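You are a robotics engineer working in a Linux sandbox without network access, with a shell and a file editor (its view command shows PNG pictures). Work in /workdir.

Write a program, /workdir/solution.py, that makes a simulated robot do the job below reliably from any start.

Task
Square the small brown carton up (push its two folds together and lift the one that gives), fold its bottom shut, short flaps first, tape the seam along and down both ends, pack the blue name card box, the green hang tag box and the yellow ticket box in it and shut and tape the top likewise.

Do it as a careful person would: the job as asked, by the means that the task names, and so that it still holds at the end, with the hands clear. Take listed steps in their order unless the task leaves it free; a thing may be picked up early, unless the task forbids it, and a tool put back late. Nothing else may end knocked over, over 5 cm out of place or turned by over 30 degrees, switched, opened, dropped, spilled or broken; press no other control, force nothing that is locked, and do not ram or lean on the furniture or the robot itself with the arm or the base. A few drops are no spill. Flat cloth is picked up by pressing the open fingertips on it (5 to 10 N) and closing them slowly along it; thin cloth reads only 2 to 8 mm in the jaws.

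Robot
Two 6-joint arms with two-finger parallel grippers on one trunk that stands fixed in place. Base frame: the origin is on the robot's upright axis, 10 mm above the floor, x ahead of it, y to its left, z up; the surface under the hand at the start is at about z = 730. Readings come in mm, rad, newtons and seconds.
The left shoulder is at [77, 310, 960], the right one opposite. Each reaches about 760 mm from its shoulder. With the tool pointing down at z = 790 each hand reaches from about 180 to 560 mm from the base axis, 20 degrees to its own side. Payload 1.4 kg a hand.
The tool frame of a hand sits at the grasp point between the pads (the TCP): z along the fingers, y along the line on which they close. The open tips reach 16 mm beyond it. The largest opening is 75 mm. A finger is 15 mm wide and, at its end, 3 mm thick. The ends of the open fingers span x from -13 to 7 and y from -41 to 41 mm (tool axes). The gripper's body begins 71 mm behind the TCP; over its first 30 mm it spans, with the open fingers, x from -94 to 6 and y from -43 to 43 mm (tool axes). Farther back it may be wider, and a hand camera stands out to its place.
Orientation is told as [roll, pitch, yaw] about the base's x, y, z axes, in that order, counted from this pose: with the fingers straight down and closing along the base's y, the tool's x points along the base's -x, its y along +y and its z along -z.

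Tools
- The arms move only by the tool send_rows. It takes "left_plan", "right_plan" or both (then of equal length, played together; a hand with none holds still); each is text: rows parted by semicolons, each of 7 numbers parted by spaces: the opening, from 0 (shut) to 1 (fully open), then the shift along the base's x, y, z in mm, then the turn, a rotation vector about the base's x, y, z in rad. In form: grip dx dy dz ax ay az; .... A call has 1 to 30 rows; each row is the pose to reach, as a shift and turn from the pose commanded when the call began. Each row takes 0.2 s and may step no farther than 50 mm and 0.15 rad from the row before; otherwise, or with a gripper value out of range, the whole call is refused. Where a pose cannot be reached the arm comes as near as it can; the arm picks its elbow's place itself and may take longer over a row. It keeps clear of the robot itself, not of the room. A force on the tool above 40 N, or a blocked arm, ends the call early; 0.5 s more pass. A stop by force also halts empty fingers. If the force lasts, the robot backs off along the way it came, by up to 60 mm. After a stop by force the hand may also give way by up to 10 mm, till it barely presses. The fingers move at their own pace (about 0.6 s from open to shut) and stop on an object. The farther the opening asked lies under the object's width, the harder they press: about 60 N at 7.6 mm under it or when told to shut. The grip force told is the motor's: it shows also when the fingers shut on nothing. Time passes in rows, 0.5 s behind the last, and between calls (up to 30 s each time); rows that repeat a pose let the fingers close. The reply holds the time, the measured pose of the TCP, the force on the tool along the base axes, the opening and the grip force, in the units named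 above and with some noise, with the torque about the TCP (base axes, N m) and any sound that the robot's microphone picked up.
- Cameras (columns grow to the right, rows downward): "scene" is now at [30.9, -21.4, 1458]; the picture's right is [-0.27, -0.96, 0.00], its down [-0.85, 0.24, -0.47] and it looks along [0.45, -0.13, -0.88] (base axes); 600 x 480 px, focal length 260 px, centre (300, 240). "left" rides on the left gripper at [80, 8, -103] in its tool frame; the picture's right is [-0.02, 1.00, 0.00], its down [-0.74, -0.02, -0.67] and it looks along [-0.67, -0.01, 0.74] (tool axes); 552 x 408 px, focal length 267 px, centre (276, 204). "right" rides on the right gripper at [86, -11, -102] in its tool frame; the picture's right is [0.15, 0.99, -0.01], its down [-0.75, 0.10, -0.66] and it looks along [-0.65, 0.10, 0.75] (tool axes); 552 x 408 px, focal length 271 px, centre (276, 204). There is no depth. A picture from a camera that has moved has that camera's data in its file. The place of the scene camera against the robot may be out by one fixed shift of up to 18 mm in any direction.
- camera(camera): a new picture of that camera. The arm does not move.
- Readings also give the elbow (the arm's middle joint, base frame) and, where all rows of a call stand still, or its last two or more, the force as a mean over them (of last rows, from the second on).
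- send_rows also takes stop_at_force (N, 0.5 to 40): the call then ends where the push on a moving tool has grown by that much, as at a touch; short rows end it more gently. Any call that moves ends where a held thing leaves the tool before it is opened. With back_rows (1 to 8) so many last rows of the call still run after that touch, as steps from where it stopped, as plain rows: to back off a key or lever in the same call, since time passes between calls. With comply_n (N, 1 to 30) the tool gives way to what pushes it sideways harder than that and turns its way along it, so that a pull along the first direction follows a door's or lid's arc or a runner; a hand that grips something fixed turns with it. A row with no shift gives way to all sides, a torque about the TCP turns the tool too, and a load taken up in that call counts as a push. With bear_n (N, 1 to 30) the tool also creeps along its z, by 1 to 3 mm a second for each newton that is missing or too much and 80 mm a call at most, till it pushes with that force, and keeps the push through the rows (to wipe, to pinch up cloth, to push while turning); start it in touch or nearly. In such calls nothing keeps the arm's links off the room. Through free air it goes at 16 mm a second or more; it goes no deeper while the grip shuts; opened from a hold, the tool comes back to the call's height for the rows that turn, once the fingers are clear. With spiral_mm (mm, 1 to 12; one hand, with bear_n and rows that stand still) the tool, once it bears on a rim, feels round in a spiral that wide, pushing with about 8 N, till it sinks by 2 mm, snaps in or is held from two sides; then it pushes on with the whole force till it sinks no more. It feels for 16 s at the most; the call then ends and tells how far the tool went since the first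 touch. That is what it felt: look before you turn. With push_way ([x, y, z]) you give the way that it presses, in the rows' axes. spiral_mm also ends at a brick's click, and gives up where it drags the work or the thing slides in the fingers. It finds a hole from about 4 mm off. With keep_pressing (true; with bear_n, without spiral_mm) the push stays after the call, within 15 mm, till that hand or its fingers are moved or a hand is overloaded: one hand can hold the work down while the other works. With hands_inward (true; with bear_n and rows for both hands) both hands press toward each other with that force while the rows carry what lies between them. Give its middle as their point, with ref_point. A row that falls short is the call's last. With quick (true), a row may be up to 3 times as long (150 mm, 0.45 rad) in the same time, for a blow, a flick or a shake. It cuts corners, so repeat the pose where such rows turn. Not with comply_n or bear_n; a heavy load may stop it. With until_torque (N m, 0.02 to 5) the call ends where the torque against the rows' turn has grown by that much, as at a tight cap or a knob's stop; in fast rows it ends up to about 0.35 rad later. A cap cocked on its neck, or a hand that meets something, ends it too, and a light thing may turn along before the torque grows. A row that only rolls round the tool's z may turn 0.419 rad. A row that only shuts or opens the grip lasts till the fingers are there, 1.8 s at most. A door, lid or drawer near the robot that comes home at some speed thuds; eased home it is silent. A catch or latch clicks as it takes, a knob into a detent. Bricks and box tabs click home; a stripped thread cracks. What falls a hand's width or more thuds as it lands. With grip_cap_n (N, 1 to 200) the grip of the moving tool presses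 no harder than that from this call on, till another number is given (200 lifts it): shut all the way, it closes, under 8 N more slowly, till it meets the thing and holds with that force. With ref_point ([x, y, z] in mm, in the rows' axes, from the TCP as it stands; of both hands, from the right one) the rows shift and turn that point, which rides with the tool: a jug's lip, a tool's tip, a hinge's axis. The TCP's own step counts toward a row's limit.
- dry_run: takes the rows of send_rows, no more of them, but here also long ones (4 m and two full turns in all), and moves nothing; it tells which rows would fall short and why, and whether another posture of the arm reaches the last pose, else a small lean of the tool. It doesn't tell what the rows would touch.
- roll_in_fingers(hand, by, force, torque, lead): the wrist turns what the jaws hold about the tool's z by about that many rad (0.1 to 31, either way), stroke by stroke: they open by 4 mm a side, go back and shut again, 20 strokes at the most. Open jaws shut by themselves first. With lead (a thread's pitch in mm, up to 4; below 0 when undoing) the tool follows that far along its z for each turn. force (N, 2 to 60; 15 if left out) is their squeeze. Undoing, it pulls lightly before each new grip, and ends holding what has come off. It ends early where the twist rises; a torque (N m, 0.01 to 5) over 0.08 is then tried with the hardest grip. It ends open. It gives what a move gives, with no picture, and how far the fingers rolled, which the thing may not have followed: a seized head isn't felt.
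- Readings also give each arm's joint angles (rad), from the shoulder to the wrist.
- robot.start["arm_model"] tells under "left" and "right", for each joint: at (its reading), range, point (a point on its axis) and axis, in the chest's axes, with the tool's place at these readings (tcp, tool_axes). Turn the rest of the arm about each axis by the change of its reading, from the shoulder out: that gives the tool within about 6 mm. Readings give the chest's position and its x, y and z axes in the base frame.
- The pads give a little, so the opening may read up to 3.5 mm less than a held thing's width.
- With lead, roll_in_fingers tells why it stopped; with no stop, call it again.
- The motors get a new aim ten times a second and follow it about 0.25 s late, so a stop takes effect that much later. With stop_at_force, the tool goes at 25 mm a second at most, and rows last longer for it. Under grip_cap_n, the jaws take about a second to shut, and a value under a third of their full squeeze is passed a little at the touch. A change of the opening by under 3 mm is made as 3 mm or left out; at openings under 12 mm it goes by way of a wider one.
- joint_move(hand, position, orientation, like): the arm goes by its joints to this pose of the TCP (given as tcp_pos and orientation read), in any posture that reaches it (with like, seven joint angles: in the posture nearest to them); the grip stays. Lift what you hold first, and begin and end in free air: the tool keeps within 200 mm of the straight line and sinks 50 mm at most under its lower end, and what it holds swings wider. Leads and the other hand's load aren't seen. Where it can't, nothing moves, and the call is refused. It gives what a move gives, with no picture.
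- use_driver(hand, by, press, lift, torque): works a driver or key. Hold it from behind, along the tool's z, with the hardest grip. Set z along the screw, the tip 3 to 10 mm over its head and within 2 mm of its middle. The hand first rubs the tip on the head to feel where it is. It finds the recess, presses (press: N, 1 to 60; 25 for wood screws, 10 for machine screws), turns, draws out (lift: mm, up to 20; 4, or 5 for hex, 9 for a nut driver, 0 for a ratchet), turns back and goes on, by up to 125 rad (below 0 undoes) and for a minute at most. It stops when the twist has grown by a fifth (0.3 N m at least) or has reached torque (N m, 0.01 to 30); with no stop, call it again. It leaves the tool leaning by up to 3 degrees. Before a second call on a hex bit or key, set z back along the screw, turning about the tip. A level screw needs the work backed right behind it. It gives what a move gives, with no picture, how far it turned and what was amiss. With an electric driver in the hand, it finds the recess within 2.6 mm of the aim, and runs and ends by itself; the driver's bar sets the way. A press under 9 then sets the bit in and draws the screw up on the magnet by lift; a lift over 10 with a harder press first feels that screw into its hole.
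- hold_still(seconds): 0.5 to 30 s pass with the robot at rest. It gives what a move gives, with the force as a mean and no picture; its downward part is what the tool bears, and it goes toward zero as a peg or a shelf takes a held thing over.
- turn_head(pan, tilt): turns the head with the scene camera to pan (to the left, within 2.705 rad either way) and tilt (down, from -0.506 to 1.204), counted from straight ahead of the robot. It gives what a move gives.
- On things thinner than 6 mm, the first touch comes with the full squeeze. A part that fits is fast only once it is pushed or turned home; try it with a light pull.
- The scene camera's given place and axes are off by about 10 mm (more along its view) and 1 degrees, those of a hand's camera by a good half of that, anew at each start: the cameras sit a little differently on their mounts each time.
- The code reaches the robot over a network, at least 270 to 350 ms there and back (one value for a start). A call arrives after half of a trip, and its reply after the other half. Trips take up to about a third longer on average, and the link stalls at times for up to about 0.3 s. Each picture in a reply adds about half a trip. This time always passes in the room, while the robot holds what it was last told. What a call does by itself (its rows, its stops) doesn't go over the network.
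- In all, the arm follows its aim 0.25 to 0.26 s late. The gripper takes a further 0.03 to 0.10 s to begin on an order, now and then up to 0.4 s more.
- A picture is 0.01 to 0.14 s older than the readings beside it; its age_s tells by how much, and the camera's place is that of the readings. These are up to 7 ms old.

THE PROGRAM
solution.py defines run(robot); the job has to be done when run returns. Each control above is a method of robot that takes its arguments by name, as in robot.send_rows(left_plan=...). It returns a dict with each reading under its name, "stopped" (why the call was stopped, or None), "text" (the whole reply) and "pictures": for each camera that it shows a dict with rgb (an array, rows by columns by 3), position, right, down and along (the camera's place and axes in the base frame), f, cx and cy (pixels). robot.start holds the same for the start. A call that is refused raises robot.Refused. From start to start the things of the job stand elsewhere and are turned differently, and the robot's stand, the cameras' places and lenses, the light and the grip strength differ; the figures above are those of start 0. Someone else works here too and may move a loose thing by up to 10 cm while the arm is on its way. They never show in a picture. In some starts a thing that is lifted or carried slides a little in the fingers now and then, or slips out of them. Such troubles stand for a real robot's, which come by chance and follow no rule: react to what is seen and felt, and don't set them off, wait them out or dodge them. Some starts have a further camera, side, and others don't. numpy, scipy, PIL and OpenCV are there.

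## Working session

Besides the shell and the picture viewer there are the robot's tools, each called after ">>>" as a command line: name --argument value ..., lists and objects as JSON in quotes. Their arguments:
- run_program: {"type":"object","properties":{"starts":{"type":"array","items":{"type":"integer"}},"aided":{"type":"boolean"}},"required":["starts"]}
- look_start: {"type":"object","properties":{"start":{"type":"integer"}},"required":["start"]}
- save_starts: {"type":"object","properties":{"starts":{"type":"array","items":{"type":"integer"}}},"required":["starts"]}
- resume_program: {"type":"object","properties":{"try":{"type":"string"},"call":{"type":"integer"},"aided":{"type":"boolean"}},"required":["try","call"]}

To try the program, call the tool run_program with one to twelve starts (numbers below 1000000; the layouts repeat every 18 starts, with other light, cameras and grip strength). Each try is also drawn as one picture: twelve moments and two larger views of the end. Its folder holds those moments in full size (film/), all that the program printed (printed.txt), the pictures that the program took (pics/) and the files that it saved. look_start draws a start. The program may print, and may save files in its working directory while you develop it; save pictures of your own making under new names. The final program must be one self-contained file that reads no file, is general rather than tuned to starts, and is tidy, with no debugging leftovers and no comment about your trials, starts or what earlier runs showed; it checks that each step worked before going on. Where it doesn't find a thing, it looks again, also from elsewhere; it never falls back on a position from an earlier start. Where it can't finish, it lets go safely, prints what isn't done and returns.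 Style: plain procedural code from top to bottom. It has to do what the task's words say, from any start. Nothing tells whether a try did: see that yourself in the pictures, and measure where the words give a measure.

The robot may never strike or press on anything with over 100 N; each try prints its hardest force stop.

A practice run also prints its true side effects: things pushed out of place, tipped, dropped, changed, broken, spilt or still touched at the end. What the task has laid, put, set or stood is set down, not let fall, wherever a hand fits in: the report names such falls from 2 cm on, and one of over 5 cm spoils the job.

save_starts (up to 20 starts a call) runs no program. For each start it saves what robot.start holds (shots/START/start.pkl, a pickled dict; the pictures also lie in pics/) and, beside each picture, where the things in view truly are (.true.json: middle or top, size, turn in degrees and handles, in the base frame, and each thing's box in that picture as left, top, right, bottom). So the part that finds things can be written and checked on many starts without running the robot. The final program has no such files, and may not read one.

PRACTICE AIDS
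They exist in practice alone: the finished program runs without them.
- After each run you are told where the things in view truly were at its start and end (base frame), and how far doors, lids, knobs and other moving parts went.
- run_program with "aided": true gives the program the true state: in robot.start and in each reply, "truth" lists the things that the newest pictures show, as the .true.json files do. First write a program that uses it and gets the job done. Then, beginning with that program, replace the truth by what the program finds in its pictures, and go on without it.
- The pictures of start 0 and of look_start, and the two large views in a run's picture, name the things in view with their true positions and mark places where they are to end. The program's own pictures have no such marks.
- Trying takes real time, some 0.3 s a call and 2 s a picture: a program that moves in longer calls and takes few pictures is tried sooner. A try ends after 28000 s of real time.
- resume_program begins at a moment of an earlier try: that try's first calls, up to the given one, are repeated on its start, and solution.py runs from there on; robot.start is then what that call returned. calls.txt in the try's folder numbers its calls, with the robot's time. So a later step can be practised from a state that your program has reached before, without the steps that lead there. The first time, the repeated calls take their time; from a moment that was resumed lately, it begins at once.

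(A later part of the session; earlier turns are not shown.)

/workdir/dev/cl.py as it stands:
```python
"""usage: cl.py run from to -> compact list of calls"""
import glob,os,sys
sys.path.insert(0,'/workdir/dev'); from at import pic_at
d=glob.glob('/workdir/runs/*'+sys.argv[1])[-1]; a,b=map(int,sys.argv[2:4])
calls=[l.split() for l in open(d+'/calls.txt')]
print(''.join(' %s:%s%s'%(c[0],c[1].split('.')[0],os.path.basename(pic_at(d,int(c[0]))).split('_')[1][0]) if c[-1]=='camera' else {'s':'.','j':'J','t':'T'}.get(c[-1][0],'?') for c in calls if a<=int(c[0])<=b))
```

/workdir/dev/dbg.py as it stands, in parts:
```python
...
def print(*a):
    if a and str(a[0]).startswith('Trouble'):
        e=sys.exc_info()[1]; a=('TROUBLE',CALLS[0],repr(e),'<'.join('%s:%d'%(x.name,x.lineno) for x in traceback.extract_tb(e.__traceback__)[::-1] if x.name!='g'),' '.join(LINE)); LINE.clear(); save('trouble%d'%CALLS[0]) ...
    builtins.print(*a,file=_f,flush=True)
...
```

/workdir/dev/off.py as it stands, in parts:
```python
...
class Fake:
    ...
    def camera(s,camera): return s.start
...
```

>>> run_program --starts '[200,202,203,205,207,208,210,211,213,215,224,227]'

```text
start 200: the program ran to its end; ended at 575 s after 213 calls; force stops 1, the hardest at 40 N; side effects: none; picture: runs/130_start200/film.png
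truly, at the start (base frame, mm): small brown carton middle [357.0, -120.0, 735.0], turned -75.0 degrees; blue name card box middle [359.0, 54.0, 750.0], turned -6.0 degrees; small brown carton inside top [319.0, -131.0, 807.0], turned -75.0 degrees; green hang tag box middle [301.0, 190.0, 750.0], turned 82.0 degrees; yellow ticket box middle [467.0, 122.0, 750.0], turned 165.0 degrees; small brown carton left bottom flap middle [272.0, -102.0, 742.0], turned to 0.0 degrees (shut 90.0, open 0.0); small brown carton left wall middle [347.0, -82.0, 742.0], turned to 2.0 degrees (shut 90.0, open 0.0); small brown carton front bottom flap middle [279.0, -142.0, 735.0], turned to 0.0 degrees (shut 90.0, open 0.0); small brown carton left top flap middle [421.0, -61.0, 742.0], turned to 0.0 degrees (shut 90.0, open 0.0); small brown carton front top flap middle [436.0, -99.0, 735.0], turned to 0.0 degrees (shut 90.0, open 0.0); small brown carton back bottom flap middle [316.0, -277.0, 744.0], turned to 0.0 degrees (shut 90.0, open 0.0); small brown carton back wall middle [394.0, -255.0, 744.0], turned to 178.0 degrees (shut 90.0, open 0.0); small brown carton back top flap middle [473.0, -234.0, 744.0], turned to 0.0 degrees (shut 90.0, open 0.0); leaflet middle [680.0, -180.0, 866.0], turned -84.0 degrees
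truly, at the end (base frame, mm): small brown carton middle [400.0, -68.0, 735.0], turned -97.0 degrees; blue name card box middle [376.0, 298.0, 750.0], turned 1.0 degrees; small brown carton inside top [360.0, -63.0, 807.0], turned -97.0 degrees; green hang tag box middle [316.0, 393.0, 750.0], turned -159.0 degrees; yellow ticket box middle [521.0, 295.0, 750.0], turned 180.0 degrees; small brown carton right bottom flap middle [308.0, -179.0, 806.0], turned to -0.1 degrees (shut 90.0, open 0.0); red tape gun middle [485.0, -530.0, 763.0], turned -37.0 degrees; small brown carton right top flap middle [461.0, -199.0, 806.0], turned to -0.0 degrees (shut 90.0, open 0.0); small brown carton back bottom flap middle [316.0, -78.0, 877.0], turned to 0.1 degrees (shut 90.0, open 0.0); small brown carton back wall middle [397.0, -88.0, 877.0], turned to 98.7 degrees (shut 90.0, open 0.0)
truly, parts that move: small brown carton left bottom flap turns from 90 (shut) to 0 (open) degrees: 0 at the start, 0 to 0.1 on the way, 0.1 at the end; small brown carton left wall turns from 90 (shut) to 0 (open) degrees: 2 at the start, 2 to 135 on the way, 81.3 at the end; small brown carton front bottom flap turns from 90 (shut) to 0 (open) degrees: 0 at the start, 0 to 0.1 on the way, 0.1 at the end; small brown carton left top flap turns from 90 (shut) to 0 (open) degrees: 0 at the start, -0.1 to 0 on the way, -0 at the end; small brown carton front top flap turns from 90 (shut) to 0 (open) degrees: 0 at the start, 0 to 0.4 on the way, 0.4 at the end; small brown carton back bottom flap turns from 90 (shut) to 0 (open) degrees: 0 at the start, 0 to 0.1 on the way, 0.1 at the end; small brown carton back wall turns from 90 (shut) to 0 (open) degrees: 178 at the start, 45 to 178 on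 the way, 98.7 at the end; small brown carton back top flap turns from 90 (shut) to 0 (open) degrees: 0 at the start, 0 to 0.1 on the way, 0.1 at the end
Trouble with standing it bottom up: the right arm is held up on its way
Trouble with standing it bottom up: the right arm is held up on its way
Trouble with standing it bottom up: the right arm is held up on its way
Trouble with standing it bottom up: the right arm is held up on its way
Not done: standing it bottom up, folding the short bottom flaps, folding the long bottom flaps, taping the bottom, putting the tape gun aside, turning the carton over, packing the blue name card box, packing the green hang tag box, packing the yellow ticket box, folding the short top flaps, folding the long top flaps, taping the top, putting the tape gun back

start 202: the program ran to its end; ended at 1693 s after 688 calls; force stops 0; side effects: none; picture: runs/130_start202/film.png
truly, at the start (base frame, mm): small brown carton middle [332.0, -135.0, 739.0], turned -93.0 degrees; blue name card box middle [216.0, 116.0, 753.0], turned -56.0 degrees; small brown carton inside top [293.0, -133.0, 810.0], turned -93.0 degrees; green hang tag box middle [467.0, 127.0, 753.0], turned -155.0 degrees; yellow ticket box middle [349.0, 198.0, 753.0], turned 151.0 degrees; small brown carton left wall middle [334.0, -95.0, 745.0], turned to 2.0 degrees (shut 90.0, open 0.0); small brown carton left bottom flap middle [257.0, -91.0, 745.0], turned to 0.0 degrees (shut 90.0, open 0.0); small brown carton front bottom flap middle [251.0, -131.0, 739.0], turned to 0.0 degrees (shut 90.0, open 0.0); small brown carton left top flap middle [412.0, -100.0, 745.0], turned to 0.0 degrees (shut 90.0, open 0.0); small brown carton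 front top flap middle [413.0, -140.0, 739.0], turned to 0.0 degrees (shut 90.0, open 0.0); small brown carton back wall middle [324.0, -275.0, 747.0], turned to 178.0 degrees (shut 90.0, open 0.0); small brown carton back bottom flap middle [243.0, -270.0, 747.0], turned to 0.0 degrees (shut 90.0, open 0.0); small brown carton back top flap middle [405.0, -280.0, 747.0], turned to 0.0 degrees (shut 90.0, open 0.0); leaflet middle [698.0, -227.0, 870.0], turned -92.0 degrees
truly, at the end (base frame, mm): small brown carton middle [454.0, 148.0, 784.0], turned -11.0 degrees; blue name card box middle [445.0, 116.0, 760.0], turned -10.0 degrees; green hang tag box middle [429.0, 42.0, 760.0], turned 171.0 degrees; yellow ticket box middle [441.0, 73.0, 792.0], turned -98.0 degrees; red tape gun middle [332.0, -539.0, 766.0], turned 9.0 degrees; small brown carton left top flap middle [366.0, 92.0, 826.0], turned to 90.7 degrees (shut 90.0, open 0.0)
truly, parts that move: small brown carton left wall turns from 90 (shut) to 0 (open) degrees: 2 at the start, 2 to 135 on the way, 89.8 at the end; small brown carton left bottom flap turns from 90 (shut) to 0 (open) degrees: 0 at the start, 0 to 159.3 on the way, 89.8 at the end; small brown carton front bottom flap turns from 90 (shut) to 0 (open) degrees: 0 at the start, -4.1 to 90.4 on the way, 90 at the end; small brown carton left top flap turns from 90 (shut) to 0 (open) degrees: 0 at the start, -1.9 to 157.4 on the way, 90.7 at the end; small brown carton front top flap turns from 90 (shut) to 0 (open) degrees: 0 at the start, -1.8 to 90.4 on the way, 90.2 at the end; small brown carton back wall turns from 90 (shut) to 0 (open) degrees: 178 at the start, 45 to 178 on the way, 90.2 at the end; small brown carton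 back bottom flap turns from 90 (shut) to 0 (open) degrees: 0 at the start, -15.9 to 90.4 on the way, 90 at the end; small brown carton back top flap turns from 90 (shut) to 0 (open) degrees: 0 at the start, -2.4 to 90.4 on the way, 90.4 at the end
The carton is packed, and taped at the bottom and the top.

start 203: the program ran to its end; ended at 1644 s after 656 calls; force stops 0; side effects: none; picture: runs/130_start203/film.png
truly, at the start (base frame, mm): small brown carton middle [422.0, -135.0, 738.0], turned -49.0 degrees; blue name card box middle [534.0, 209.0, 753.0], turned 8.0 degrees; small brown carton inside top [392.0, -161.0, 810.0], turned -49.0 degrees; green hang tag box middle [350.0, 74.0, 753.0], turned -4.0 degrees; yellow ticket box middle [378.0, 202.0, 753.0], turned 178.0 degrees; small brown carton left bottom flap middle [337.0, -155.0, 744.0], turned to 0.0 degrees (shut 90.0, open 0.0); small brown carton left wall middle [396.0, -105.0, 744.0], turned to 2.0 degrees (shut 90.0, open 0.0); small brown carton front bottom flap middle [360.0, -188.0, 738.0], turned to 0.0 degrees (shut 90.0, open 0.0); small brown carton left top flap middle [454.0, -54.0, 744.0], turned to 0.0 degrees (shut 90.0, open 0.0); small brown carton front top flap middle [483.0, -82.0, 738.0], turned to 0.0 degrees (shut 90.0, open 0.0); small brown carton back bottom flap middle [451.0, -294.0, 747.0], turned to 0.0 degrees (shut 90.0, open 0.0); small brown carton back wall middle [513.0, -241.0, 747.0], turned to 178.0 degrees (shut 90.0, open 0.0); small brown carton back top flap middle [575.0, -188.0, 747.0], turned to 0.0 degrees (shut 90.0, open 0.0)
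truly, at the end (base frame, mm): blue name card box middle [441.0, 82.0, 760.0], turned -8.0 degrees; small brown carton inside top [433.0, 42.0, 744.0], turned -8.0 degrees; green hang tag box middle [428.0, 7.0, 760.0], turned -6.0 degrees; yellow ticket box middle [436.0, 33.0, 793.0], turned -98.0 degrees; red tape gun middle [463.0, -504.0, 765.0], turned -40.0 degrees
truly, parts that move: small brown carton left bottom flap turns from 90 (shut) to 0 (open) degrees: 0 at the start, 0 to 159.7 on the way, 89.7 at the end; small brown carton left wall turns from 90 (shut) to 0 (open) degrees: 2 at the start, 2 to 135 on the way, 88.1 at the end; small brown carton front bottom flap turns from 90 (shut) to 0 (open) degrees: 0 at the start, -3.8 to 90.3 on the way, 90 at the end; small brown carton left top flap turns from 90 (shut) to 0 (open) degrees: 0 at the start, -2 to 155.7 on the way, 90 at the end; small brown carton front top flap turns from 90 (shut) to 0 (open) degrees: 0 at the start, -1.4 to 90.4 on the way, 90.4 at the end; small brown carton back bottom flap turns from 90 (shut) to 0 (open) degrees: 0 at the start, -3.8 to 90.4 on the way, 90 at the end; small brown carton back wall turns from 90 (shut) to 0 (open) degrees: 178 at the start, 45 to 178 on the way, 91.9 at the end; small brown carton back top flap turns from 90 (shut) to 0 (open) degrees: 0 at the start, -1.4 to 90.3 on the way, 90.3 at the end
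The carton is packed, and taped at the bottom and the top.

start 205: the program ran to its end; ended at 1876 s after 754 calls; force stops 1, the hardest at 40 N; side effects: none; picture: runs/130_start205/film.png
truly, at the start (base frame, mm): small brown carton middle [532.0, -206.0, 751.0], turned -102.0 degrees; blue name card box middle [475.0, 6.0, 766.0], turned 175.0 degrees; small brown carton inside top [493.0, -198.0, 823.0], turned -102.0 degrees; green hang tag box middle [491.0, 162.0, 766.0], turned -11.0 degrees; yellow ticket box middle [642.0, 138.0, 766.0], turned -136.0 degrees; small brown carton front bottom flap middle [452.0, -189.0, 751.0], turned to 0.0 degrees (shut 90.0, open 0.0); small brown carton left bottom flap middle [464.0, -151.0, 758.0], turned to 0.0 degrees (shut 90.0, open 0.0); small brown carton back bottom flap middle [424.0, -327.0, 760.0], turned to 0.0 degrees (shut 90.0, open 0.0); small brown carton left wall middle [540.0, -166.0, 758.0], turned to 2.0 degrees (shut 90.0, open 0.0); small brown carton back wall middle [504.0, -343.0, 760.0], turned to 178.0 degrees (shut 90.0, open 0.0); small brown carton left top flap middle [616.0, -182.0, 758.0], turned to 0.0 degrees (shut 90.0, open 0.0); small brown carton front top flap middle [612.0, -222.0, 751.0], turned to 0.0 degrees (shut 90.0, open 0.0); small brown carton back top flap middle [584.0, -359.0, 760.0], turned to 0.0 degrees (shut 90.0, open 0.0)
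truly, at the end (base frame, mm): small brown carton middle [462.0, 130.0, 797.0], turned -7.0 degrees; blue name card box middle [461.0, 100.0, 773.0], turned 173.0 degrees; small brown carton inside top [453.0, 58.0, 757.0], turned -7.0 degrees; green hang tag box middle [458.0, 27.0, 771.0], turned -5.0 degrees; yellow ticket box middle [454.0, 44.0, 805.0], turned -98.0 degrees; red tape gun middle [531.0, -596.0, 779.0], turned -5.0 degrees
truly, parts that move: small brown carton front bottom flap turns from 90 (shut) to 0 (open) degrees: 0 at the start, -3.9 to 90.3 on the way, 90 at the end; small brown carton left bottom flap turns from 90 (shut) to 0 (open) degrees: 0 at the start, 0 to 154.6 on the way, 89.7 at the end; small brown carton back bottom flap turns from 90 (shut) to 0 (open) degrees: 0 at the start, -4.8 to 90.4 on the way, 90 at the end; small brown carton left wall turns from 90 (shut) to 0 (open) degrees: 2 at the start, 2 to 135 on the way, 87.8 at the end; small brown carton back wall turns from 90 (shut) to 0 (open) degrees: 178 at the start, 45 to 178 on the way, 92.2 at the end; small brown carton left top flap turns from 90 (shut) to 0 (open) degrees: 0 at the start, -1.7 to 152.7 on the way, 90.1 at the end; small brown carton front top flap turns from 90 (shut) to 0 (open) degrees: 0 at the start, -0.3 to 90.4 on the way, 90.3 at the end; small brown carton back top flap turns from 90 (shut) to 0 (open) degrees: 0 at the start, -1 to 90.3 on the way, 90.3 at the end
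Trouble with taping the top: the tape gun has slipped out of the hand
The carton is packed, and taped at the bottom and the top.

start 207: the program ran to its end; ended at 1952 s after 785 calls; force stops 0; side effects: none; picture: runs/130_start207/film.png
truly, at the start (base frame, mm): small brown carton middle [381.0, -236.0, 737.0], turned -93.0 degrees; blue name card box middle [612.0, -72.0, 754.0], turned -65.0 degrees; small brown carton inside top [341.0, -234.0, 809.0], turned -93.0 degrees; green hang tag box middle [375.0, -29.0, 754.0], turned -94.0 degrees; yellow ticket box middle [490.0, -11.0, 754.0], turned -97.0 degrees; small brown carton left bottom flap middle [306.0, -192.0, 744.0], turned to 0.0 degrees (shut 90.0, open 0.0); small brown carton front bottom flap middle [300.0, -232.0, 737.0], turned to 0.0 degrees (shut 90.0, open 0.0); small brown carton left wall middle [383.0, -196.0, 744.0], turned to 2.0 degrees (shut 90.0, open 0.0); small brown carton back bottom flap middle [292.0, -371.0, 746.0], turned to 0.0 degrees (shut 90.0, open 0.0); small brown carton back wall middle [373.0, -376.0, 746.0], turned to 178.0 degrees (shut 90.0, open 0.0); small brown carton left top flap middle [460.0, -200.0, 744.0], turned to 0.0 degrees (shut 90.0, open 0.0); small brown carton front top flap middle [462.0, -240.0, 737.0], turned to 0.0 degrees (shut 90.0, open 0.0); small brown carton back top flap middle [454.0, -380.0, 746.0], turned to 0.0 degrees (shut 90.0, open 0.0)
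truly, at the end (base frame, mm): small brown carton middle [439.0, 117.0, 783.0], turned -5.0 degrees; blue name card box middle [437.0, 86.0, 761.0], turned -3.0 degrees; small brown carton inside top [432.0, 45.0, 743.0], turned -5.0 degrees; green hang tag box middle [427.0, 13.0, 761.0], turned -4.0 degrees; yellow ticket box middle [434.0, 33.0, 798.0], turned 85.0 degrees
truly, parts that move: small brown carton left bottom flap turns from 90 (shut) to 0 (open) degrees: 0 at the start, 0 to 159.9 on the way, 89.7 at the end; small brown carton front bottom flap turns from 90 (shut) to 0 (open) degrees: 0 at the start, -5.4 to 90.3 on the way, 90 at the end; small brown carton left wall turns from 90 (shut) to 0 (open) degrees: 2 at the start, 2 to 135 on the way, 88.1 at the end; small brown carton back bottom flap turns from 90 (shut) to 0 (open) degrees: 0 at the start, -5.1 to 90.4 on the way, 90 at the end; small brown carton back wall turns from 90 (shut) to 0 (open) degrees: 178 at the start, 45 to 178 on the way, 91.9 at the end; small brown carton left top flap turns from 90 (shut) to 0 (open) degrees: 0 at the start, -2.3 to 155.8 on the way, 90.3 at the end; small brown carton front top flap turns from 90 (shut) to 0 (open) degrees: 0 at the start, -1.3 to 90.4 on the way, 90.2 at the end; small brown carton back top flap turns from 90 (shut) to 0 (open) degrees: 0 at the start, -2.3 to 90.4 on the way, 90.4 at the end
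The carton is packed, and taped at the bottom and the top.

start 208: the program ran to its end; ended at 1683 s after 635 calls; force stops 0; side effects: none; picture: runs/130_start208/film.png
truly, at the start (base frame, mm): blue name card box middle [427.0, 174.0, 753.0], turned -113.0 degrees; small brown carton inside top [425.0, -19.0, 808.0], turned 164.0 degrees; green hang tag box middle [230.0, 212.0, 753.0], turned 32.0 degrees; yellow ticket box middle [344.0, 302.0, 753.0], turned -26.0 degrees; small brown carton back wall middle [280.0, -19.0, 745.0], turned to 178.0 degrees (shut 90.0, open 0.0); small brown carton back top flap middle [258.0, -98.0, 745.0], turned to 0.0 degrees (shut 90.0, open 0.0); small brown carton back bottom flap middle [302.0, 59.0, 745.0], turned to 0.0 degrees (shut 90.0, open 0.0); small brown carton front top flap middle [393.0, -135.0, 737.0], turned to 0.0 degrees (shut 90.0, open 0.0); small brown carton front bottom flap middle [437.0, 21.0, 737.0], turned to 0.0 degrees (shut 90.0, open 0.0); small brown carton left wall middle [453.0, -68.0, 743.0], turned to 2.0 degrees (shut 90.0, open 0.0); small brown carton left top flap middle [433.0, -142.0, 743.0], turned to 0.0 degrees (shut 90.0, open 0.0); small brown carton left bottom flap middle [474.0, 7.0, 743.0], turned to 0.0 degrees (shut 90.0, open 0.0); leaflet middle [693.0, 11.0, 868.0], turned -83.0 degrees
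truly, at the end (base frame, mm): small brown carton middle [443.0, -15.0, 782.0], turned -29.0 degrees; blue name card box middle [426.0, -43.0, 760.0], turned -30.0 degrees; green hang tag box middle [388.0, -104.0, 759.0], turned -30.0 degrees; yellow ticket box middle [399.0, -91.0, 796.0], turned 61.0 degrees; red tape gun middle [453.0, -450.0, 764.0], turned -60.0 degrees; small brown carton back wall middle [374.0, -142.0, 782.0], turned to 91.1 degrees (shut 90.0, open 0.0)
truly, parts that move: small brown carton back wall turns from 90 (shut) to 0 (open) degrees: 178 at the start, 45 to 178 on the way, 91.1 at the end; small brown carton back top flap turns from 90 (shut) to 0 (open) degrees: 0 at the start, -1.7 to 90.3 on the way, 90.3 at the end; small brown carton back bottom flap turns from 90 (shut) to 0 (open) degrees: 0 at the start, -4 to 90.4 on the way, 90 at the end; small brown carton front top flap turns from 90 (shut) to 0 (open) degrees: 0 at the start, -2.4 to 90.4 on the way, 90.4 at the end; small brown carton front bottom flap turns from 90 (shut) to 0 (open) degrees: 0 at the start, -3.6 to 90.4 on the way, 90 at the end; small brown carton left wall turns from 90 (shut) to 0 (open) degrees: 2 at the start, 2 to 135 on the way, 88.9 at the end; small brown carton left top flap turns from 90 (shut) to 0 (open) degrees: 0 at the start, -1.9 to 154.9 on the way, 90.1 at the end; small brown carton left bottom flap turns from 90 (shut) to 0 (open) degrees: 0 at the start, 0 to 158.6 on the way, 89.7 at the end
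The carton is packed, and taped at the bottom and the top.

start 210: the program ran to its end; ended at 1665 s after 658 calls; force stops 0; side effects: none; picture: runs/130_start210/film.png
truly, at the start (base frame, mm): blue name card box middle [439.0, -74.0, 749.0], turned 99.0 degrees; small brown carton inside top [398.0, -257.0, 806.0], turned -97.0 degrees; green hang tag box middle [573.0, 32.0, 749.0], turned -12.0 degrees; yellow ticket box middle [445.0, 60.0, 749.0], turned 146.0 degrees; small brown carton left bottom flap middle [365.0, -213.0, 740.0], turned to 0.0 degrees (shut 90.0, open 0.0); small brown carton front bottom flap middle [356.0, -252.0, 734.0], turned to 0.0 degrees (shut 90.0, open 0.0); small brown carton left wall middle [442.0, -223.0, 740.0], turned to 2.0 degrees (shut 90.0, open 0.0); small brown carton back bottom flap middle [339.0, -391.0, 743.0], turned to 0.0 degrees (shut 90.0, open 0.0); small brown carton back wall middle [419.0, -401.0, 743.0], turned to 178.0 degrees (shut 90.0, open 0.0); small brown carton left top flap middle [519.0, -232.0, 740.0], turned to 0.0 degrees (shut 90.0, open 0.0); small brown carton front top flap middle [517.0, -273.0, 734.0], turned to 0.0 degrees (shut 90.0, open 0.0); small brown carton back top flap middle [500.0, -411.0, 743.0], turned to 0.0 degrees (shut 90.0, open 0.0); red tape gun middle [365.0, -610.0, 761.0], turned 34.0 degrees; leaflet middle [703.0, -302.0, 865.0], turned -92.0 degrees
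truly, at the end (base frame, mm): small brown carton middle [434.0, 114.0, 780.0], turned -7.0 degrees; blue name card box middle [434.0, 82.0, 756.0], turned 173.0 degrees; small brown carton inside top [426.0, 43.0, 740.0], turned -7.0 degrees; green hang tag box middle [427.0, 8.0, 756.0], turned -5.0 degrees; yellow ticket box middle [428.0, 30.0, 788.0], turned -96.0 degrees; red tape gun middle [364.0, -610.0, 761.0], turned 33.0 degrees; pink sample pad middle [319.0, 799.0, 748.0], turned -94.0 degrees
truly, parts that move: small brown carton left bottom flap turns from 90 (shut) to 0 (open) degrees: 0 at the start, 0 to 160 on the way, 89.7 at the end; small brown carton front bottom flap turns from 90 (shut) to 0 (open) degrees: 0 at the start, -4 to 90.4 on the way, 90 at the end; small brown carton left wall turns from 90 (shut) to 0 (open) degrees: 2 at the start, 2 to 135 on the way, 88.6 at the end; small brown carton back bottom flap turns from 90 (shut) to 0 (open) degrees: 0 at the start, -3.9 to 90.4 on the way, 90.2 at the end; small brown carton back wall turns from 90 (shut) to 0 (open) degrees: 178 at the start, 45 to 178 on the way, 91.4 at the end; small brown carton left top flap turns from 90 (shut) to 0 (open) degrees: 0 at the start, -2.4 to 157 on the way, 90 at the end; small brown carton front top flap turns from 90 (shut) to 0 (open) degrees: 0 at the start, -1 to 90.3 on the way, 90.3 at the end; small brown carton back top flap turns from 90 (shut) to 0 (open) degrees: 0 at the start, -1.8 to 90.4 on the way, 90.3 at the end
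The carton is packed, and taped at the bottom and the top.

start 211: the program ran to its end; ended at 1803 s after 719 calls; force stops 0; side effects: none; picture: runs/130_start211/film.png
truly, at the start (base frame, mm): small brown carton middle [268.0, -211.0, 742.0], turned -65.0 degrees; blue name card box middle [500.0, -56.0, 756.0], turned -17.0 degrees; small brown carton inside top [232.0, -228.0, 814.0], turned -65.0 degrees; green hang tag box middle [214.0, 105.0, 756.0], turned -149.0 degrees; yellow ticket box middle [347.0, 18.0, 756.0], turned -123.0 degrees; small brown carton back wall middle [328.0, -338.0, 751.0], turned to 178.0 degrees (shut 90.0, open 0.0); small brown carton back top flap middle [401.0, -303.0, 751.0], turned to 0.0 degrees (shut 90.0, open 0.0); small brown carton left top flap middle [321.0, -142.0, 749.0], turned to 0.0 degrees (shut 90.0, open 0.0); small brown carton back bottom flap middle [254.0, -372.0, 751.0], turned to 0.0 degrees (shut 90.0, open 0.0); small brown carton front top flap middle [342.0, -177.0, 742.0], turned to 0.0 degrees (shut 90.0, open 0.0); small brown carton left wall middle [251.0, -175.0, 749.0], turned to 2.0 degrees (shut 90.0, open 0.0); small brown carton left bottom flap middle [181.0, -208.0, 749.0], turned to 0.0 degrees (shut 90.0, open 0.0); leaflet middle [696.0, -351.0, 873.0], turned -93.0 degrees; red tape gun middle [385.0, -640.0, 770.0], turned 32.0 degrees
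truly, at the end (base frame, mm): small brown carton middle [449.0, 107.0, 788.0], turned -8.0 degrees; blue name card box middle [445.0, 73.0, 764.0], turned -9.0 degrees; small brown carton inside top [439.0, 36.0, 748.0], turned -8.0 degrees; green hang tag box middle [436.0, 1.0, 763.0], turned 173.0 degrees; yellow ticket box middle [439.0, 29.0, 795.0], turned -99.0 degrees; red tape gun middle [386.0, -640.0, 770.0], turned 31.0 degrees
truly, parts that move: small brown carton back wall turns from 90 (shut) to 0 (open) degrees: 178 at the start, 45 to 178 on the way, 91.3 at the end; small brown carton back top flap turns from 90 (shut) to 0 (open) degrees: 0 at the start, -1.5 to 90.4 on the way, 90.3 at the end; small brown carton left top flap turns from 90 (shut) to 0 (open) degrees: 0 at the start, -2.2 to 155.7 on the way, 90 at the end; small brown carton back bottom flap turns from 90 (shut) to 0 (open) degrees: 0 at the start, -4.6 to 90.4 on the way, 90 at the end; small brown carton front top flap turns from 90 (shut) to 0 (open) degrees: 0 at the start, -2.1 to 90.4 on the way, 90.3 at the end; small brown carton left wall turns from 90 (shut) to 0 (open) degrees: 2 at the start, 2 to 135 on the way, 88.7 at the end; small brown carton left bottom flap turns from 90 (shut) to 0 (open) degrees: 0 at the start, 0 to 156.8 on the way, 89.7 at the end; small brown carton front bottom flap turns from 90 (shut) to 0 (open) degrees: 0 at the start, -4.5 to 90.3 on the way, 90 at the end
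The carton is packed, and taped at the bottom and the top.

start 213: the program ran to its end; ended at 1672 s after 637 calls; force stops 0; side effects: none; picture: runs/130_start213/film.png
truly, at the start (base frame, mm): small brown carton middle [428.0, -238.0, 743.0], turned -18.0 degrees; blue name card box middle [346.0, 56.0, 758.0], turned 31.0 degrees; small brown carton inside top [416.0, -276.0, 815.0], turned -18.0 degrees; green hang tag box middle [474.0, -10.0, 758.0], turned -110.0 degrees; yellow ticket box middle [631.0, -115.0, 758.0], turned 129.0 degrees; small brown carton left bottom flap middle [367.0, -300.0, 749.0], turned to 0.0 degrees (shut 90.0, open 0.0); small brown carton left wall middle [390.0, -226.0, 749.0], turned to 2.0 degrees (shut 90.0, open 0.0); small brown carton front bottom flap middle [404.0, -316.0, 743.0], turned to 0.0 degrees (shut 90.0, open 0.0); small brown carton left top flap middle [413.0, -152.0, 749.0], turned to 0.0 degrees (shut 90.0, open 0.0); small brown carton front top flap middle [453.0, -160.0, 743.0], turned to 0.0 degrees (shut 90.0, open 0.0); small brown carton back bottom flap middle [537.0, -358.0, 752.0], turned to 0.0 degrees (shut 90.0, open 0.0); small brown carton back wall middle [562.0, -280.0, 752.0], turned to 178.0 degrees (shut 90.0, open 0.0); small brown carton back top flap middle [586.0, -203.0, 752.0], turned to 0.0 degrees (shut 90.0, open 0.0); red tape gun middle [438.0, -609.0, 770.0], turned -27.0 degrees
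truly, at the end (base frame, mm): small brown carton middle [453.0, 118.0, 789.0], turned -7.0 degrees; blue name card box middle [444.0, 88.0, 765.0], turned 173.0 degrees; small brown carton inside top [444.0, 47.0, 749.0], turned -7.0 degrees; green hang tag box middle [434.0, 14.0, 765.0], turned -7.0 degrees; yellow ticket box middle [442.0, 39.0, 799.0], turned -98.0 degrees; red tape gun middle [438.0, -611.0, 770.0], turned -27.0 degrees
truly, parts that move: small brown carton left bottom flap turns from 90 (shut) to 0 (open) degrees: 0 at the start, 0 to 157.3 on the way, 89.7 at the end; small brown carton left wall turns from 90 (shut) to 0 (open) degrees: 2 at the start, 2 to 135 on the way, 89.6 at the end; small brown carton front bottom flap turns from 90 (shut) to 0 (open) degrees: 0 at the start, -4.7 to 90.3 on the way, 90 at the end; small brown carton left top flap turns from 90 (shut) to 0 (open) degrees: 0 at the start, -2.2 to 155.6 on the way, 90 at the end; small brown carton front top flap turns from 90 (shut) to 0 (open) degrees: 0 at the start, -2.4 to 90.4 on the way, 90.4 at the end; small brown carton back bottom flap turns from 90 (shut) to 0 (open) degrees: 0 at the start, -4.4 to 90.4 on the way, 90 at the end; small brown carton back wall turns from 90 (shut) to 0 (open) degrees: 178 at the start, 45 to 178 on the way, 90.4 at the end; small brown carton back top flap turns from 90 (shut) to 0 (open) degrees: 0 at the start, -1.6 to 90.3 on the way, 90.3 at the end
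The carton is packed, and taped at the bottom and the top.

start 215: the program ran to its end; ended at 1887 s after 727 calls; force stops 0; side effects: none; picture: runs/130_start215/film.png
truly, at the start (base frame, mm): small brown carton middle [407.0, -169.0, 738.0], turned -98.0 degrees; blue name card box middle [386.0, 140.0, 753.0], turned 155.0 degrees; small brown carton inside top [368.0, -164.0, 810.0], turned -98.0 degrees; green hang tag box middle [501.0, 28.0, 753.0], turned -119.0 degrees; yellow ticket box middle [602.0, 82.0, 753.0], turned 127.0 degrees; small brown carton back wall middle [386.0, -308.0, 747.0], turned to 178.0 degrees (shut 90.0, open 0.0); small brown carton front bottom flap middle [326.0, -157.0, 738.0], turned to 0.0 degrees (shut 90.0, open 0.0); small brown carton back bottom flap middle [306.0, -296.0, 747.0], turned to 0.0 degrees (shut 90.0, open 0.0); small brown carton left wall middle [413.0, -130.0, 744.0], turned to 2.0 degrees (shut 90.0, open 0.0); small brown carton left bottom flap middle [336.0, -118.0, 744.0], turned to 0.0 degrees (shut 90.0, open 0.0); small brown carton front top flap middle [487.0, -181.0, 738.0], turned to 0.0 degrees (shut 90.0, open 0.0); small brown carton back top flap middle [467.0, -320.0, 747.0], turned to 0.0 degrees (shut 90.0, open 0.0); small brown carton left top flap middle [489.0, -141.0, 744.0], turned to 0.0 degrees (shut 90.0, open 0.0); leaflet middle [720.0, -277.0, 869.0], turned -111.0 degrees; red tape gun middle [483.0, -583.0, 765.0], turned 52.0 degrees
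truly, at the end (base frame, mm): small brown carton middle [438.0, 117.0, 783.0], turned -5.0 degrees; blue name card box middle [435.0, 85.0, 760.0], turned 175.0 degrees; small brown carton inside top [432.0, 45.0, 744.0], turned -5.0 degrees; green hang tag box middle [432.0, 9.0, 760.0], turned -3.0 degrees; yellow ticket box middle [431.0, 36.0, 792.0], turned -95.0 degrees; red tape gun middle [468.0, -589.0, 765.0], turned 48.0 degrees
truly, parts that move: small brown carton back wall turns from 90 (shut) to 0 (open) degrees: 178 at the start, 45 to 178 on the way, 91.5 at the end; small brown carton front bottom flap turns from 90 (shut) to 0 (open) degrees: 0 at the start, -3.9 to 90.4 on the way, 90 at the end; small brown carton back bottom flap turns from 90 (shut) to 0 (open) degrees: 0 at the start, -3.3 to 90.4 on the way, 90 at the end; small brown carton left wall turns from 90 (shut) to 0 (open) degrees: 2 at the start, 2 to 135 on the way, 88.5 at the end; small brown carton left bottom flap turns from 90 (shut) to 0 (open) degrees: 0 at the start, 0 to 159.7 on the way, 89.8 at the end; small brown carton front top flap turns from 90 (shut) to 0 (open) degrees: 0 at the start, -1 to 90.4 on the way, 90.4 at the end; small brown carton back top flap turns from 90 (shut) to 0 (open) degrees: 0 at the start, -1.7 to 90.3 on the way, 90.3 at the end; small brown carton left top flap turns from 90 (shut) to 0 (open) degrees: 0 at the start, -1.8 to 155.2 on the way, 90 at the end
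The carton is packed, and taped at the bottom and the top.

start 224: the program ran to its end; ended at 1672 s after 640 calls; force stops 0; side effects: none; picture: runs/130_start224/film.png
truly, at the start (base frame, mm): small brown carton middle [371.0, -106.0, 740.0], turned -82.0 degrees; blue name card box middle [249.0, 232.0, 756.0], turned -115.0 degrees; small brown carton inside top [332.0, -112.0, 811.0], turned -82.0 degrees; green hang tag box middle [436.0, 98.0, 756.0], turned 95.0 degrees; yellow ticket box middle [439.0, 277.0, 756.0], turned 11.0 degrees; small brown carton left bottom flap middle [288.0, -77.0, 746.0], turned to 0.0 degrees (shut 90.0, open 0.0); small brown carton front bottom flap middle [290.0, -118.0, 740.0], turned to 0.0 degrees (shut 90.0, open 0.0); small brown carton left wall middle [365.0, -66.0, 746.0], turned to 2.0 degrees (shut 90.0, open 0.0); small brown carton back bottom flap middle [310.0, -256.0, 749.0], turned to 0.0 degrees (shut 90.0, open 0.0); small brown carton left top flap middle [442.0, -55.0, 746.0], turned to 0.0 degrees (shut 90.0, open 0.0); small brown carton back wall middle [391.0, -244.0, 749.0], turned to 178.0 degrees (shut 90.0, open 0.0); small brown carton front top flap middle [451.0, -94.0, 740.0], turned to 0.0 degrees (shut 90.0, open 0.0); small brown carton back top flap middle [471.0, -233.0, 749.0], turned to 0.0 degrees (shut 90.0, open 0.0); leaflet middle [681.0, -78.0, 871.0], turned -79.0 degrees
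truly, at the end (base frame, mm): small brown carton middle [433.0, -7.0, 785.0], turned -31.0 degrees; blue name card box middle [415.0, -34.0, 763.0], turned 149.0 degrees; small brown carton inside top [396.0, -69.0, 746.0], turned -31.0 degrees; green hang tag box middle [378.0, -101.0, 763.0], turned 150.0 degrees; yellow ticket box middle [390.0, -81.0, 798.0], turned 58.0 degrees; red tape gun middle [466.0, -509.0, 767.0], turned 15.0 degrees
truly, parts that move: small brown carton left bottom flap turns from 90 (shut) to 0 (open) degrees: 0 at the start, 0 to 157.2 on the way, 89.7 at the end; small brown carton front bottom flap turns from 90 (shut) to 0 (open) degrees: 0 at the start, -2.8 to 90.4 on the way, 90 at the end; small brown carton left wall turns from 90 (shut) to 0 (open) degrees: 2 at the start, 2 to 135 on the way, 88.1 at the end; small brown carton back bottom flap turns from 90 (shut) to 0 (open) degrees: 0 at the start, -3.1 to 90.4 on the way, 90 at the end; small brown carton left top flap turns from 90 (shut) to 0 (open) degrees: 0 at the start, -1.8 to 154.6 on the way, 90 at the end; small brown carton back wall turns from 90 (shut) to 0 (open) degrees: 178 at the start, 45 to 178 on the way, 91.9 at the end; small brown carton front top flap turns from 90 (shut) to 0 (open) degrees: 0 at the start, -2 to 90.4 on the way, 90.4 at the end; small brown carton back top flap turns from 90 (shut) to 0 (open) degrees: 0 at the start, -3.1 to 90.4 on the way, 90.3 at the end
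The carton is packed, and taped at the bottom and the top.

start 227: the program ran to its end; ended at 1902 s after 743 calls; force stops 0; side effects: none; picture: runs/130_start227/film.png
truly, at the start (base frame, mm): small brown carton middle [416.0, -164.0, 744.0], turned -85.0 degrees; blue name card box middle [357.0, 25.0, 761.0], turned -24.0 degrees; small brown carton inside top [376.0, -168.0, 816.0], turned -85.0 degrees; green hang tag box middle [495.0, 44.0, 761.0], turned 36.0 degrees; yellow ticket box middle [656.0, 61.0, 761.0], turned -112.0 degrees; small brown carton left bottom flap middle [335.0, -131.0, 751.0], turned to 0.0 degrees (shut 90.0, open 0.0); small brown carton front bottom flap middle [335.0, -171.0, 744.0], turned to 0.0 degrees (shut 90.0, open 0.0); small brown carton left wall middle [412.0, -124.0, 751.0], turned to 2.0 degrees (shut 90.0, open 0.0); small brown carton back bottom flap middle [347.0, -311.0, 753.0], turned to 0.0 degrees (shut 90.0, open 0.0); small brown carton back wall middle [428.0, -303.0, 753.0], turned to 178.0 degrees (shut 90.0, open 0.0); small brown carton left top flap middle [489.0, -117.0, 751.0], turned to 0.0 degrees (shut 90.0, open 0.0); small brown carton front top flap middle [497.0, -157.0, 744.0], turned to 0.0 degrees (shut 90.0, open 0.0); small brown carton back top flap middle [509.0, -296.0, 753.0], turned to 0.0 degrees (shut 90.0, open 0.0); red tape gun middle [457.0, -535.0, 772.0], turned -6.0 degrees
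truly, at the end (base frame, mm): small brown carton middle [460.0, 106.0, 790.0], turned -8.0 degrees; blue name card box middle [454.0, 76.0, 768.0], turned -8.0 degrees; small brown carton inside top [450.0, 35.0, 750.0], turned -8.0 degrees; green hang tag box middle [451.0, 3.0, 768.0], turned -8.0 degrees; yellow ticket box middle [449.0, 20.0, 803.0], turned -98.0 degrees; red tape gun middle [456.0, -535.0, 772.0], turned -6.0 degrees
truly, parts that move: small brown carton left bottom flap turns from 90 (shut) to 0 (open) degrees: 0 at the start, 0 to 158.9 on the way, 89.7 at the end; small brown carton front bottom flap turns from 90 (shut) to 0 (open) degrees: 0 at the start, -4 to 90.3 on the way, 90 at the end; small brown carton left wall turns from 90 (shut) to 0 (open) degrees: 2 at the start, 2 to 135 on the way, 88.8 at the end; small brown carton back bottom flap turns from 90 (shut) to 0 (open) degrees: 0 at the start, -3.6 to 90.4 on the way, 90 at the end; small brown carton back wall turns from 90 (shut) to 0 (open) degrees: 178 at the start, 45 to 178 on the way, 91.2 at the end; small brown carton left top flap turns from 90 (shut) to 0 (open) degrees: 0 at the start, -2 to 156.4 on the way, 90 at the end; small brown carton front top flap turns from 90 (shut) to 0 (open) degrees: 0 at the start, -0.3 to 90.4 on the way, 90.3 at the end; small brown carton back top flap turns from 90 (shut) to 0 (open) degrees: 0 at the start, -1.6 to 90.3 on the way, 90.3 at the end
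Trouble with taping the bottom: the tape gun has slipped out of the hand
The carton is packed, and taped at the bottom and the top.
```

View /workdir/runs/130_start200/film.png

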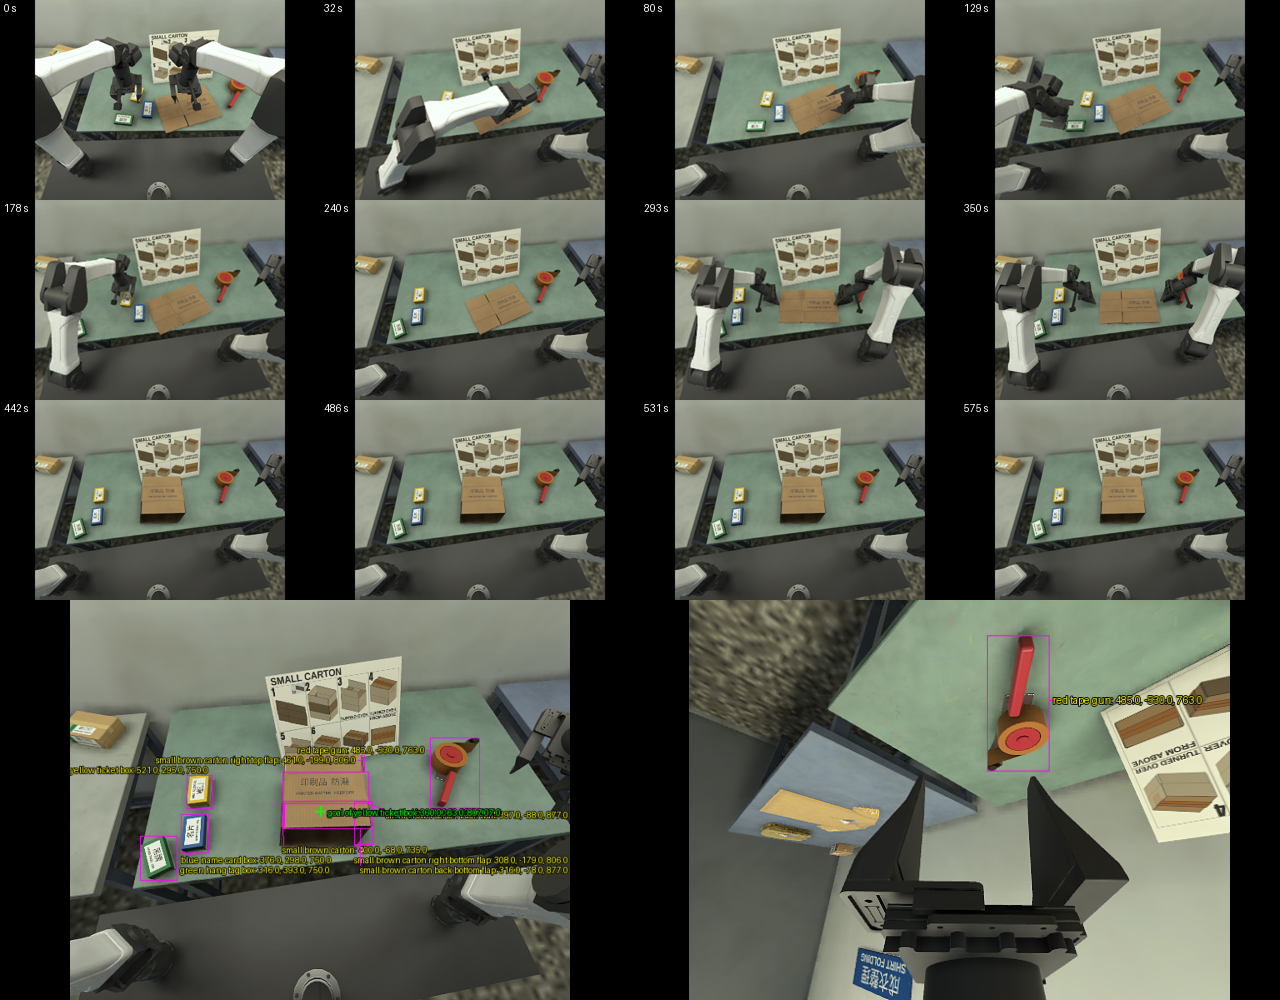

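```bash
cd /workdir; cp -r src dev/src_130; python3 dev/cl.py 130_start200 95 215; sed -n '140,213p' runs/130_start200/calls.txt | awk '{printf "%s:%s%s ", $1,$2,substr($4,1,1)}'; echo; python3 dev/cl.py 130_start205 100 260; cat dev/mk194.py; cat dev/recal.py
```

```text
.... 99:268s.. 102:277s............... 118:314s 119:316s.. 122:325s..... 128:341s.. 131:350s........... 143:372s....... 151:407s..J.J.J.J..... 166:441s 167:444s..J.J.J.J..... 182:486s 183:489s..J.J.J.J..... 198:531s 199:533s..J.J.J.J.....
140:365.6s 141:369.4s 142:372.0s 143:372.3c 144:379.4s 145:382.8s 146:388.0s 147:393.1s 148:399.7s 149:403.5s 150:407.1s 151:407.4c 152:416.0s 153:417.0s 154:418.1j 155:419.1s 156:420.1j 157:421.3s 158:422.3j 159:423.3s 160:424.3j 161:429.2s 162:436.0s 163:437.6s 164:440.0s 165:441.3s 166:441.6c 167:444.3c 168:460.8s 169:461.8s 170:462.9j 171:463.9s 172:464.9j 173:465.9s 174:466.9j 175:467.9s 176:468.9j 177:473.7s 178:480.7s 179:482.3s 180:484.7s 181:485.9s 182:486.2c 183:489.0c 184:505.3s 185:506.3s 186:507.3j 187:508.3s 188:509.4j 189:510.4s 190:511.4j 191:512.4s 192:513.4j 193:518.4s 194:525.4s 195:527.0s 196:529.4s 197:530.7s 198:531.0c 199:533.6c 200:549.4s 201:550.4s 202:551.4j 203:552.5s 204:553.5j 205:554.5s 206:555.5j 207:556.5s 208:557.5j 209:562.4s 210:569.2s 211:570.8s 212:573.2s 213:574.4s 
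............ 112:312s....... 120:348s.. 123:359s....... 131:383s.. 134:391s................... 154:430s. 156:438s....... 164:460s. 166:466s....... 174:493s. 176:497s....... 184:521s.. 187:535s.......... 198:563s 199:563s. 201:567r. 203:578r............... 219:604r.. 222:620r......... 232:638s..................... 254:686r......
exec(open('/workdir/dev/recal.py').read())
d='runs/121_start194'; recal(d); n='green hang tag box'
clear_boxes=lambda: 0; note(view_of(pic_at(d,367)),'tape gun'); make_room()
keep_carton(carton_with(S.carton,place=np.array([412,18,0.]),yaw=-93*DEG,shear=np.pi/2,stance=TOP_UP,flaps=np.array([[1.57]*4,[0]*4]),taped={0}))
v=view_of(pic_at(d,367)); keep_carton(refit_carton([v],S.carton)[0]); print(note(v,'tape gun'),S.gun,S.carton.place); S.gun_home=S.gun; S.gun_yaw=S.gun[2]
S.lifted={'tape gun','blue name card box'}; S.grip=TAPING_GRIP
S.things['yellow ticket box']=[box_at([380,326,5*DEG,97,57,34])]; S.things[n]=[box_at([600,110,45*DEG,97,57,34])]; S.step=11
pickle.dump({k:v for k,v in vars(S).items() if k!='robot'}|{'calls':433},open('dev/s194.pkl','wb'))
"""recal(run): calibration of a final-build run, redone from its pictures"""
exec(open('/workdir/dev/off.py').read())
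import os; sys.path.insert(0,'/workdir/dev'); from at import pic_at
def recal(d):
    f=d+'/recal.pkl'; load_start(int(d.split('start')[1]))
    if os.path.exists(f): vars(S).update(pickle.load(open(f,'rb'))); return
    expect_room(); pics=sorted(glob.glob(d+'/pics/*.png'),key=lambda f:int(os.path.basename(f).split('_')[0]))[3:]
    V=[view_of(pics[0])]; find_table(V[0]); c=right_way_round(V,refit_carton(V,find_flat_carton(V[0]),radii=(8,5,3,2))[0]); keep_carton(c)
    k=next(i for i in range(1,30) if 'scene' in pics[i]); V+=[hand_view(p) for p in pics[1:k]]; print('cal',calibrate(V,c),S.table); match_colours(V); find_table(view_of(pics[k+1]))
    pickle.dump({k:v for k,v in vars(S).items() if k!='robot'},open(f,'wb'))
```

```bash
cd /workdir; cat > dev/probe.py <<'E'
def run(robot):
    print("\n".join(l for l in robot.start["text"].splitlines() if not l.startswith(("chest","head"))and "moment" not in l and "allow" not in l and "grasp" not in l)[:1100])
    for name in ("scene", "left", "right"):
        robot.camera(camera=name)
E
cp dev/probe.py solution.py; python3 -m py_compile solution.py && rm -rf __pycache__ && echo built
```

```text
built
```

>>> resume_program --try "130_start200" --call 153

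```text
start 200: the program ran to its end; ended at 419 s after 3 calls; force stops 1, the hardest at 40 N; side effects: none; picture: runs/131_start200/film.png
truly, at the start (base frame, mm): small brown carton middle [357.0, -120.0, 735.0], turned -75.0 degrees; blue name card box middle [359.0, 54.0, 750.0], turned -6.0 degrees; small brown carton inside top [319.0, -131.0, 807.0], turned -75.0 degrees; green hang tag box middle [301.0, 190.0, 750.0], turned 82.0 degrees; yellow ticket box middle [467.0, 122.0, 750.0], turned 165.0 degrees; small brown carton left bottom flap middle [272.0, -102.0, 742.0], turned to 0.0 degrees (shut 90.0, open 0.0); small brown carton left wall middle [347.0, -82.0, 742.0], turned to 2.0 degrees (shut 90.0, open 0.0); small brown carton front bottom flap middle [279.0, -142.0, 735.0], turned to 0.0 degrees (shut 90.0, open 0.0); small brown carton left top flap middle [421.0, -61.0, 742.0], turned to 0.0 degrees (shut 90.0, open 0.0); small brown carton front top flap middle [436.0, -99.0, 735.0], turned to 0.0 degrees (shut 90.0, open 0.0); small brown carton back bottom flap middle [316.0, -277.0, 744.0], turned to 0.0 degrees (shut 90.0, open 0.0); small brown carton back wall middle [394.0, -255.0, 744.0], turned to 178.0 degrees (shut 90.0, open 0.0); small brown carton back top flap middle [473.0, -234.0, 744.0], turned to 0.0 degrees (shut 90.0, open 0.0); leaflet middle [680.0, -180.0, 866.0], turned -84.0 degrees
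truly, at the end (base frame, mm): small brown carton middle [400.0, -68.0, 735.0], turned -97.0 degrees; blue name card box middle [376.0, 298.0, 750.0], turned 1.0 degrees; green hang tag box middle [316.0, 393.0, 750.0], turned -159.0 degrees; yellow ticket box middle [521.0, 295.0, 750.0], turned 180.0 degrees; small brown carton back bottom flap middle [316.0, -78.0, 877.0], turned to 0.1 degrees (shut 90.0, open 0.0); small brown carton back wall middle [397.0, -88.0, 877.0], turned to 98.7 degrees (shut 90.0, open 0.0); small brown carton right bottom flap middle [308.0, -179.0, 806.0], turned to -0.1 degrees (shut 90.0, open 0.0); small brown carton left bottom flap middle [335.0, 42.0, 807.0], turned to 0.1 degrees (shut 90.0, open 0.0); small brown carton front bottom flap middle [319.0, -58.0, 735.0], turned to 0.1 degrees (shut 90.0, open 0.0); small brown carton left wall middle [412.0, 33.0, 807.0], turned to 81.3 degrees (shut 90.0, open 0.0); small brown carton back top flap middle [478.0, -99.0, 877.0], turned to 0.1 degrees (shut 90.0, open 0.0); small brown carton right top flap middle [461.0, -199.0, 806.0], turned to -0.0 degrees (shut 90.0, open 0.0); small brown carton left top flap middle [489.0, 23.0, 807.0], turned to -0.0 degrees (shut 90.0, open 0.0); leaflet middle [680.0, -180.0, 866.0], turned -84.0 degrees
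truly, parts that move: small brown carton left bottom flap turns from 90 (shut) to 0 (open) degrees: 0 at the start, 0 to 0.1 on the way, 0.1 at the end; small brown carton left wall turns from 90 (shut) to 0 (open) degrees: 2 at the start, 2 to 135 on the way, 81.3 at the end; small brown carton front bottom flap turns from 90 (shut) to 0 (open) degrees: 0 at the start, 0 to 0.1 on the way, 0.1 at the end; small brown carton left top flap turns from 90 (shut) to 0 (open) degrees: 0 at the start, -0.1 to 0 on the way, -0 at the end; small brown carton front top flap turns from 90 (shut) to 0 (open) degrees: 0 at the start, 0 to 0.4 on the way, 0.4 at the end; small brown carton back bottom flap turns from 90 (shut) to 0 (open) degrees: 0 at the start, 0 to 0.1 on the way, 0.1 at the end; small brown carton back wall turns from 90 (shut) to 0 (open) degrees: 178 at the start, 45 to 178 on the way, 98.7 at the end; small brown carton back top flap turns from 90 (shut) to 0 (open) degrees: 0 at the start, 0 to 0.1 on the way, 0.1 at the end
time_s: 417.0
left_tcp_pos: [257.6, 475.7, 1048.6]
left_orientation: [-0.029, -0.414, 0.719]
left_force: [-0.2, -0.3, 0.4]
left_width: 0.0
left_joint angles: [-0.749, -0.208, 0.0, 1.745, 1.19, 1.531, -0.026]
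left_elbow: [35.0, 277.0, 1218.1]
right_tcp_pos: [256.6, -63.7, 927.8]
right_orientation: [-1.307, -0.382, 2.202]
right_force: [1.7, -0.8, 2.6]
right_width: 75.0
right_joint angles: [1.258, -0.215, 0.0, 3.032, -0.967, 2.08, -1.037]
right_elbow: [49.0, -334.0, 1217.9]
stops so far: 1, the hardest at 40 N
```

>>> save_starts --starts '[200]'

```text
shots/200: start.pkl, pics/000_scene.true.json, pics/000_right.true.json, pics/000_left.true.json
```

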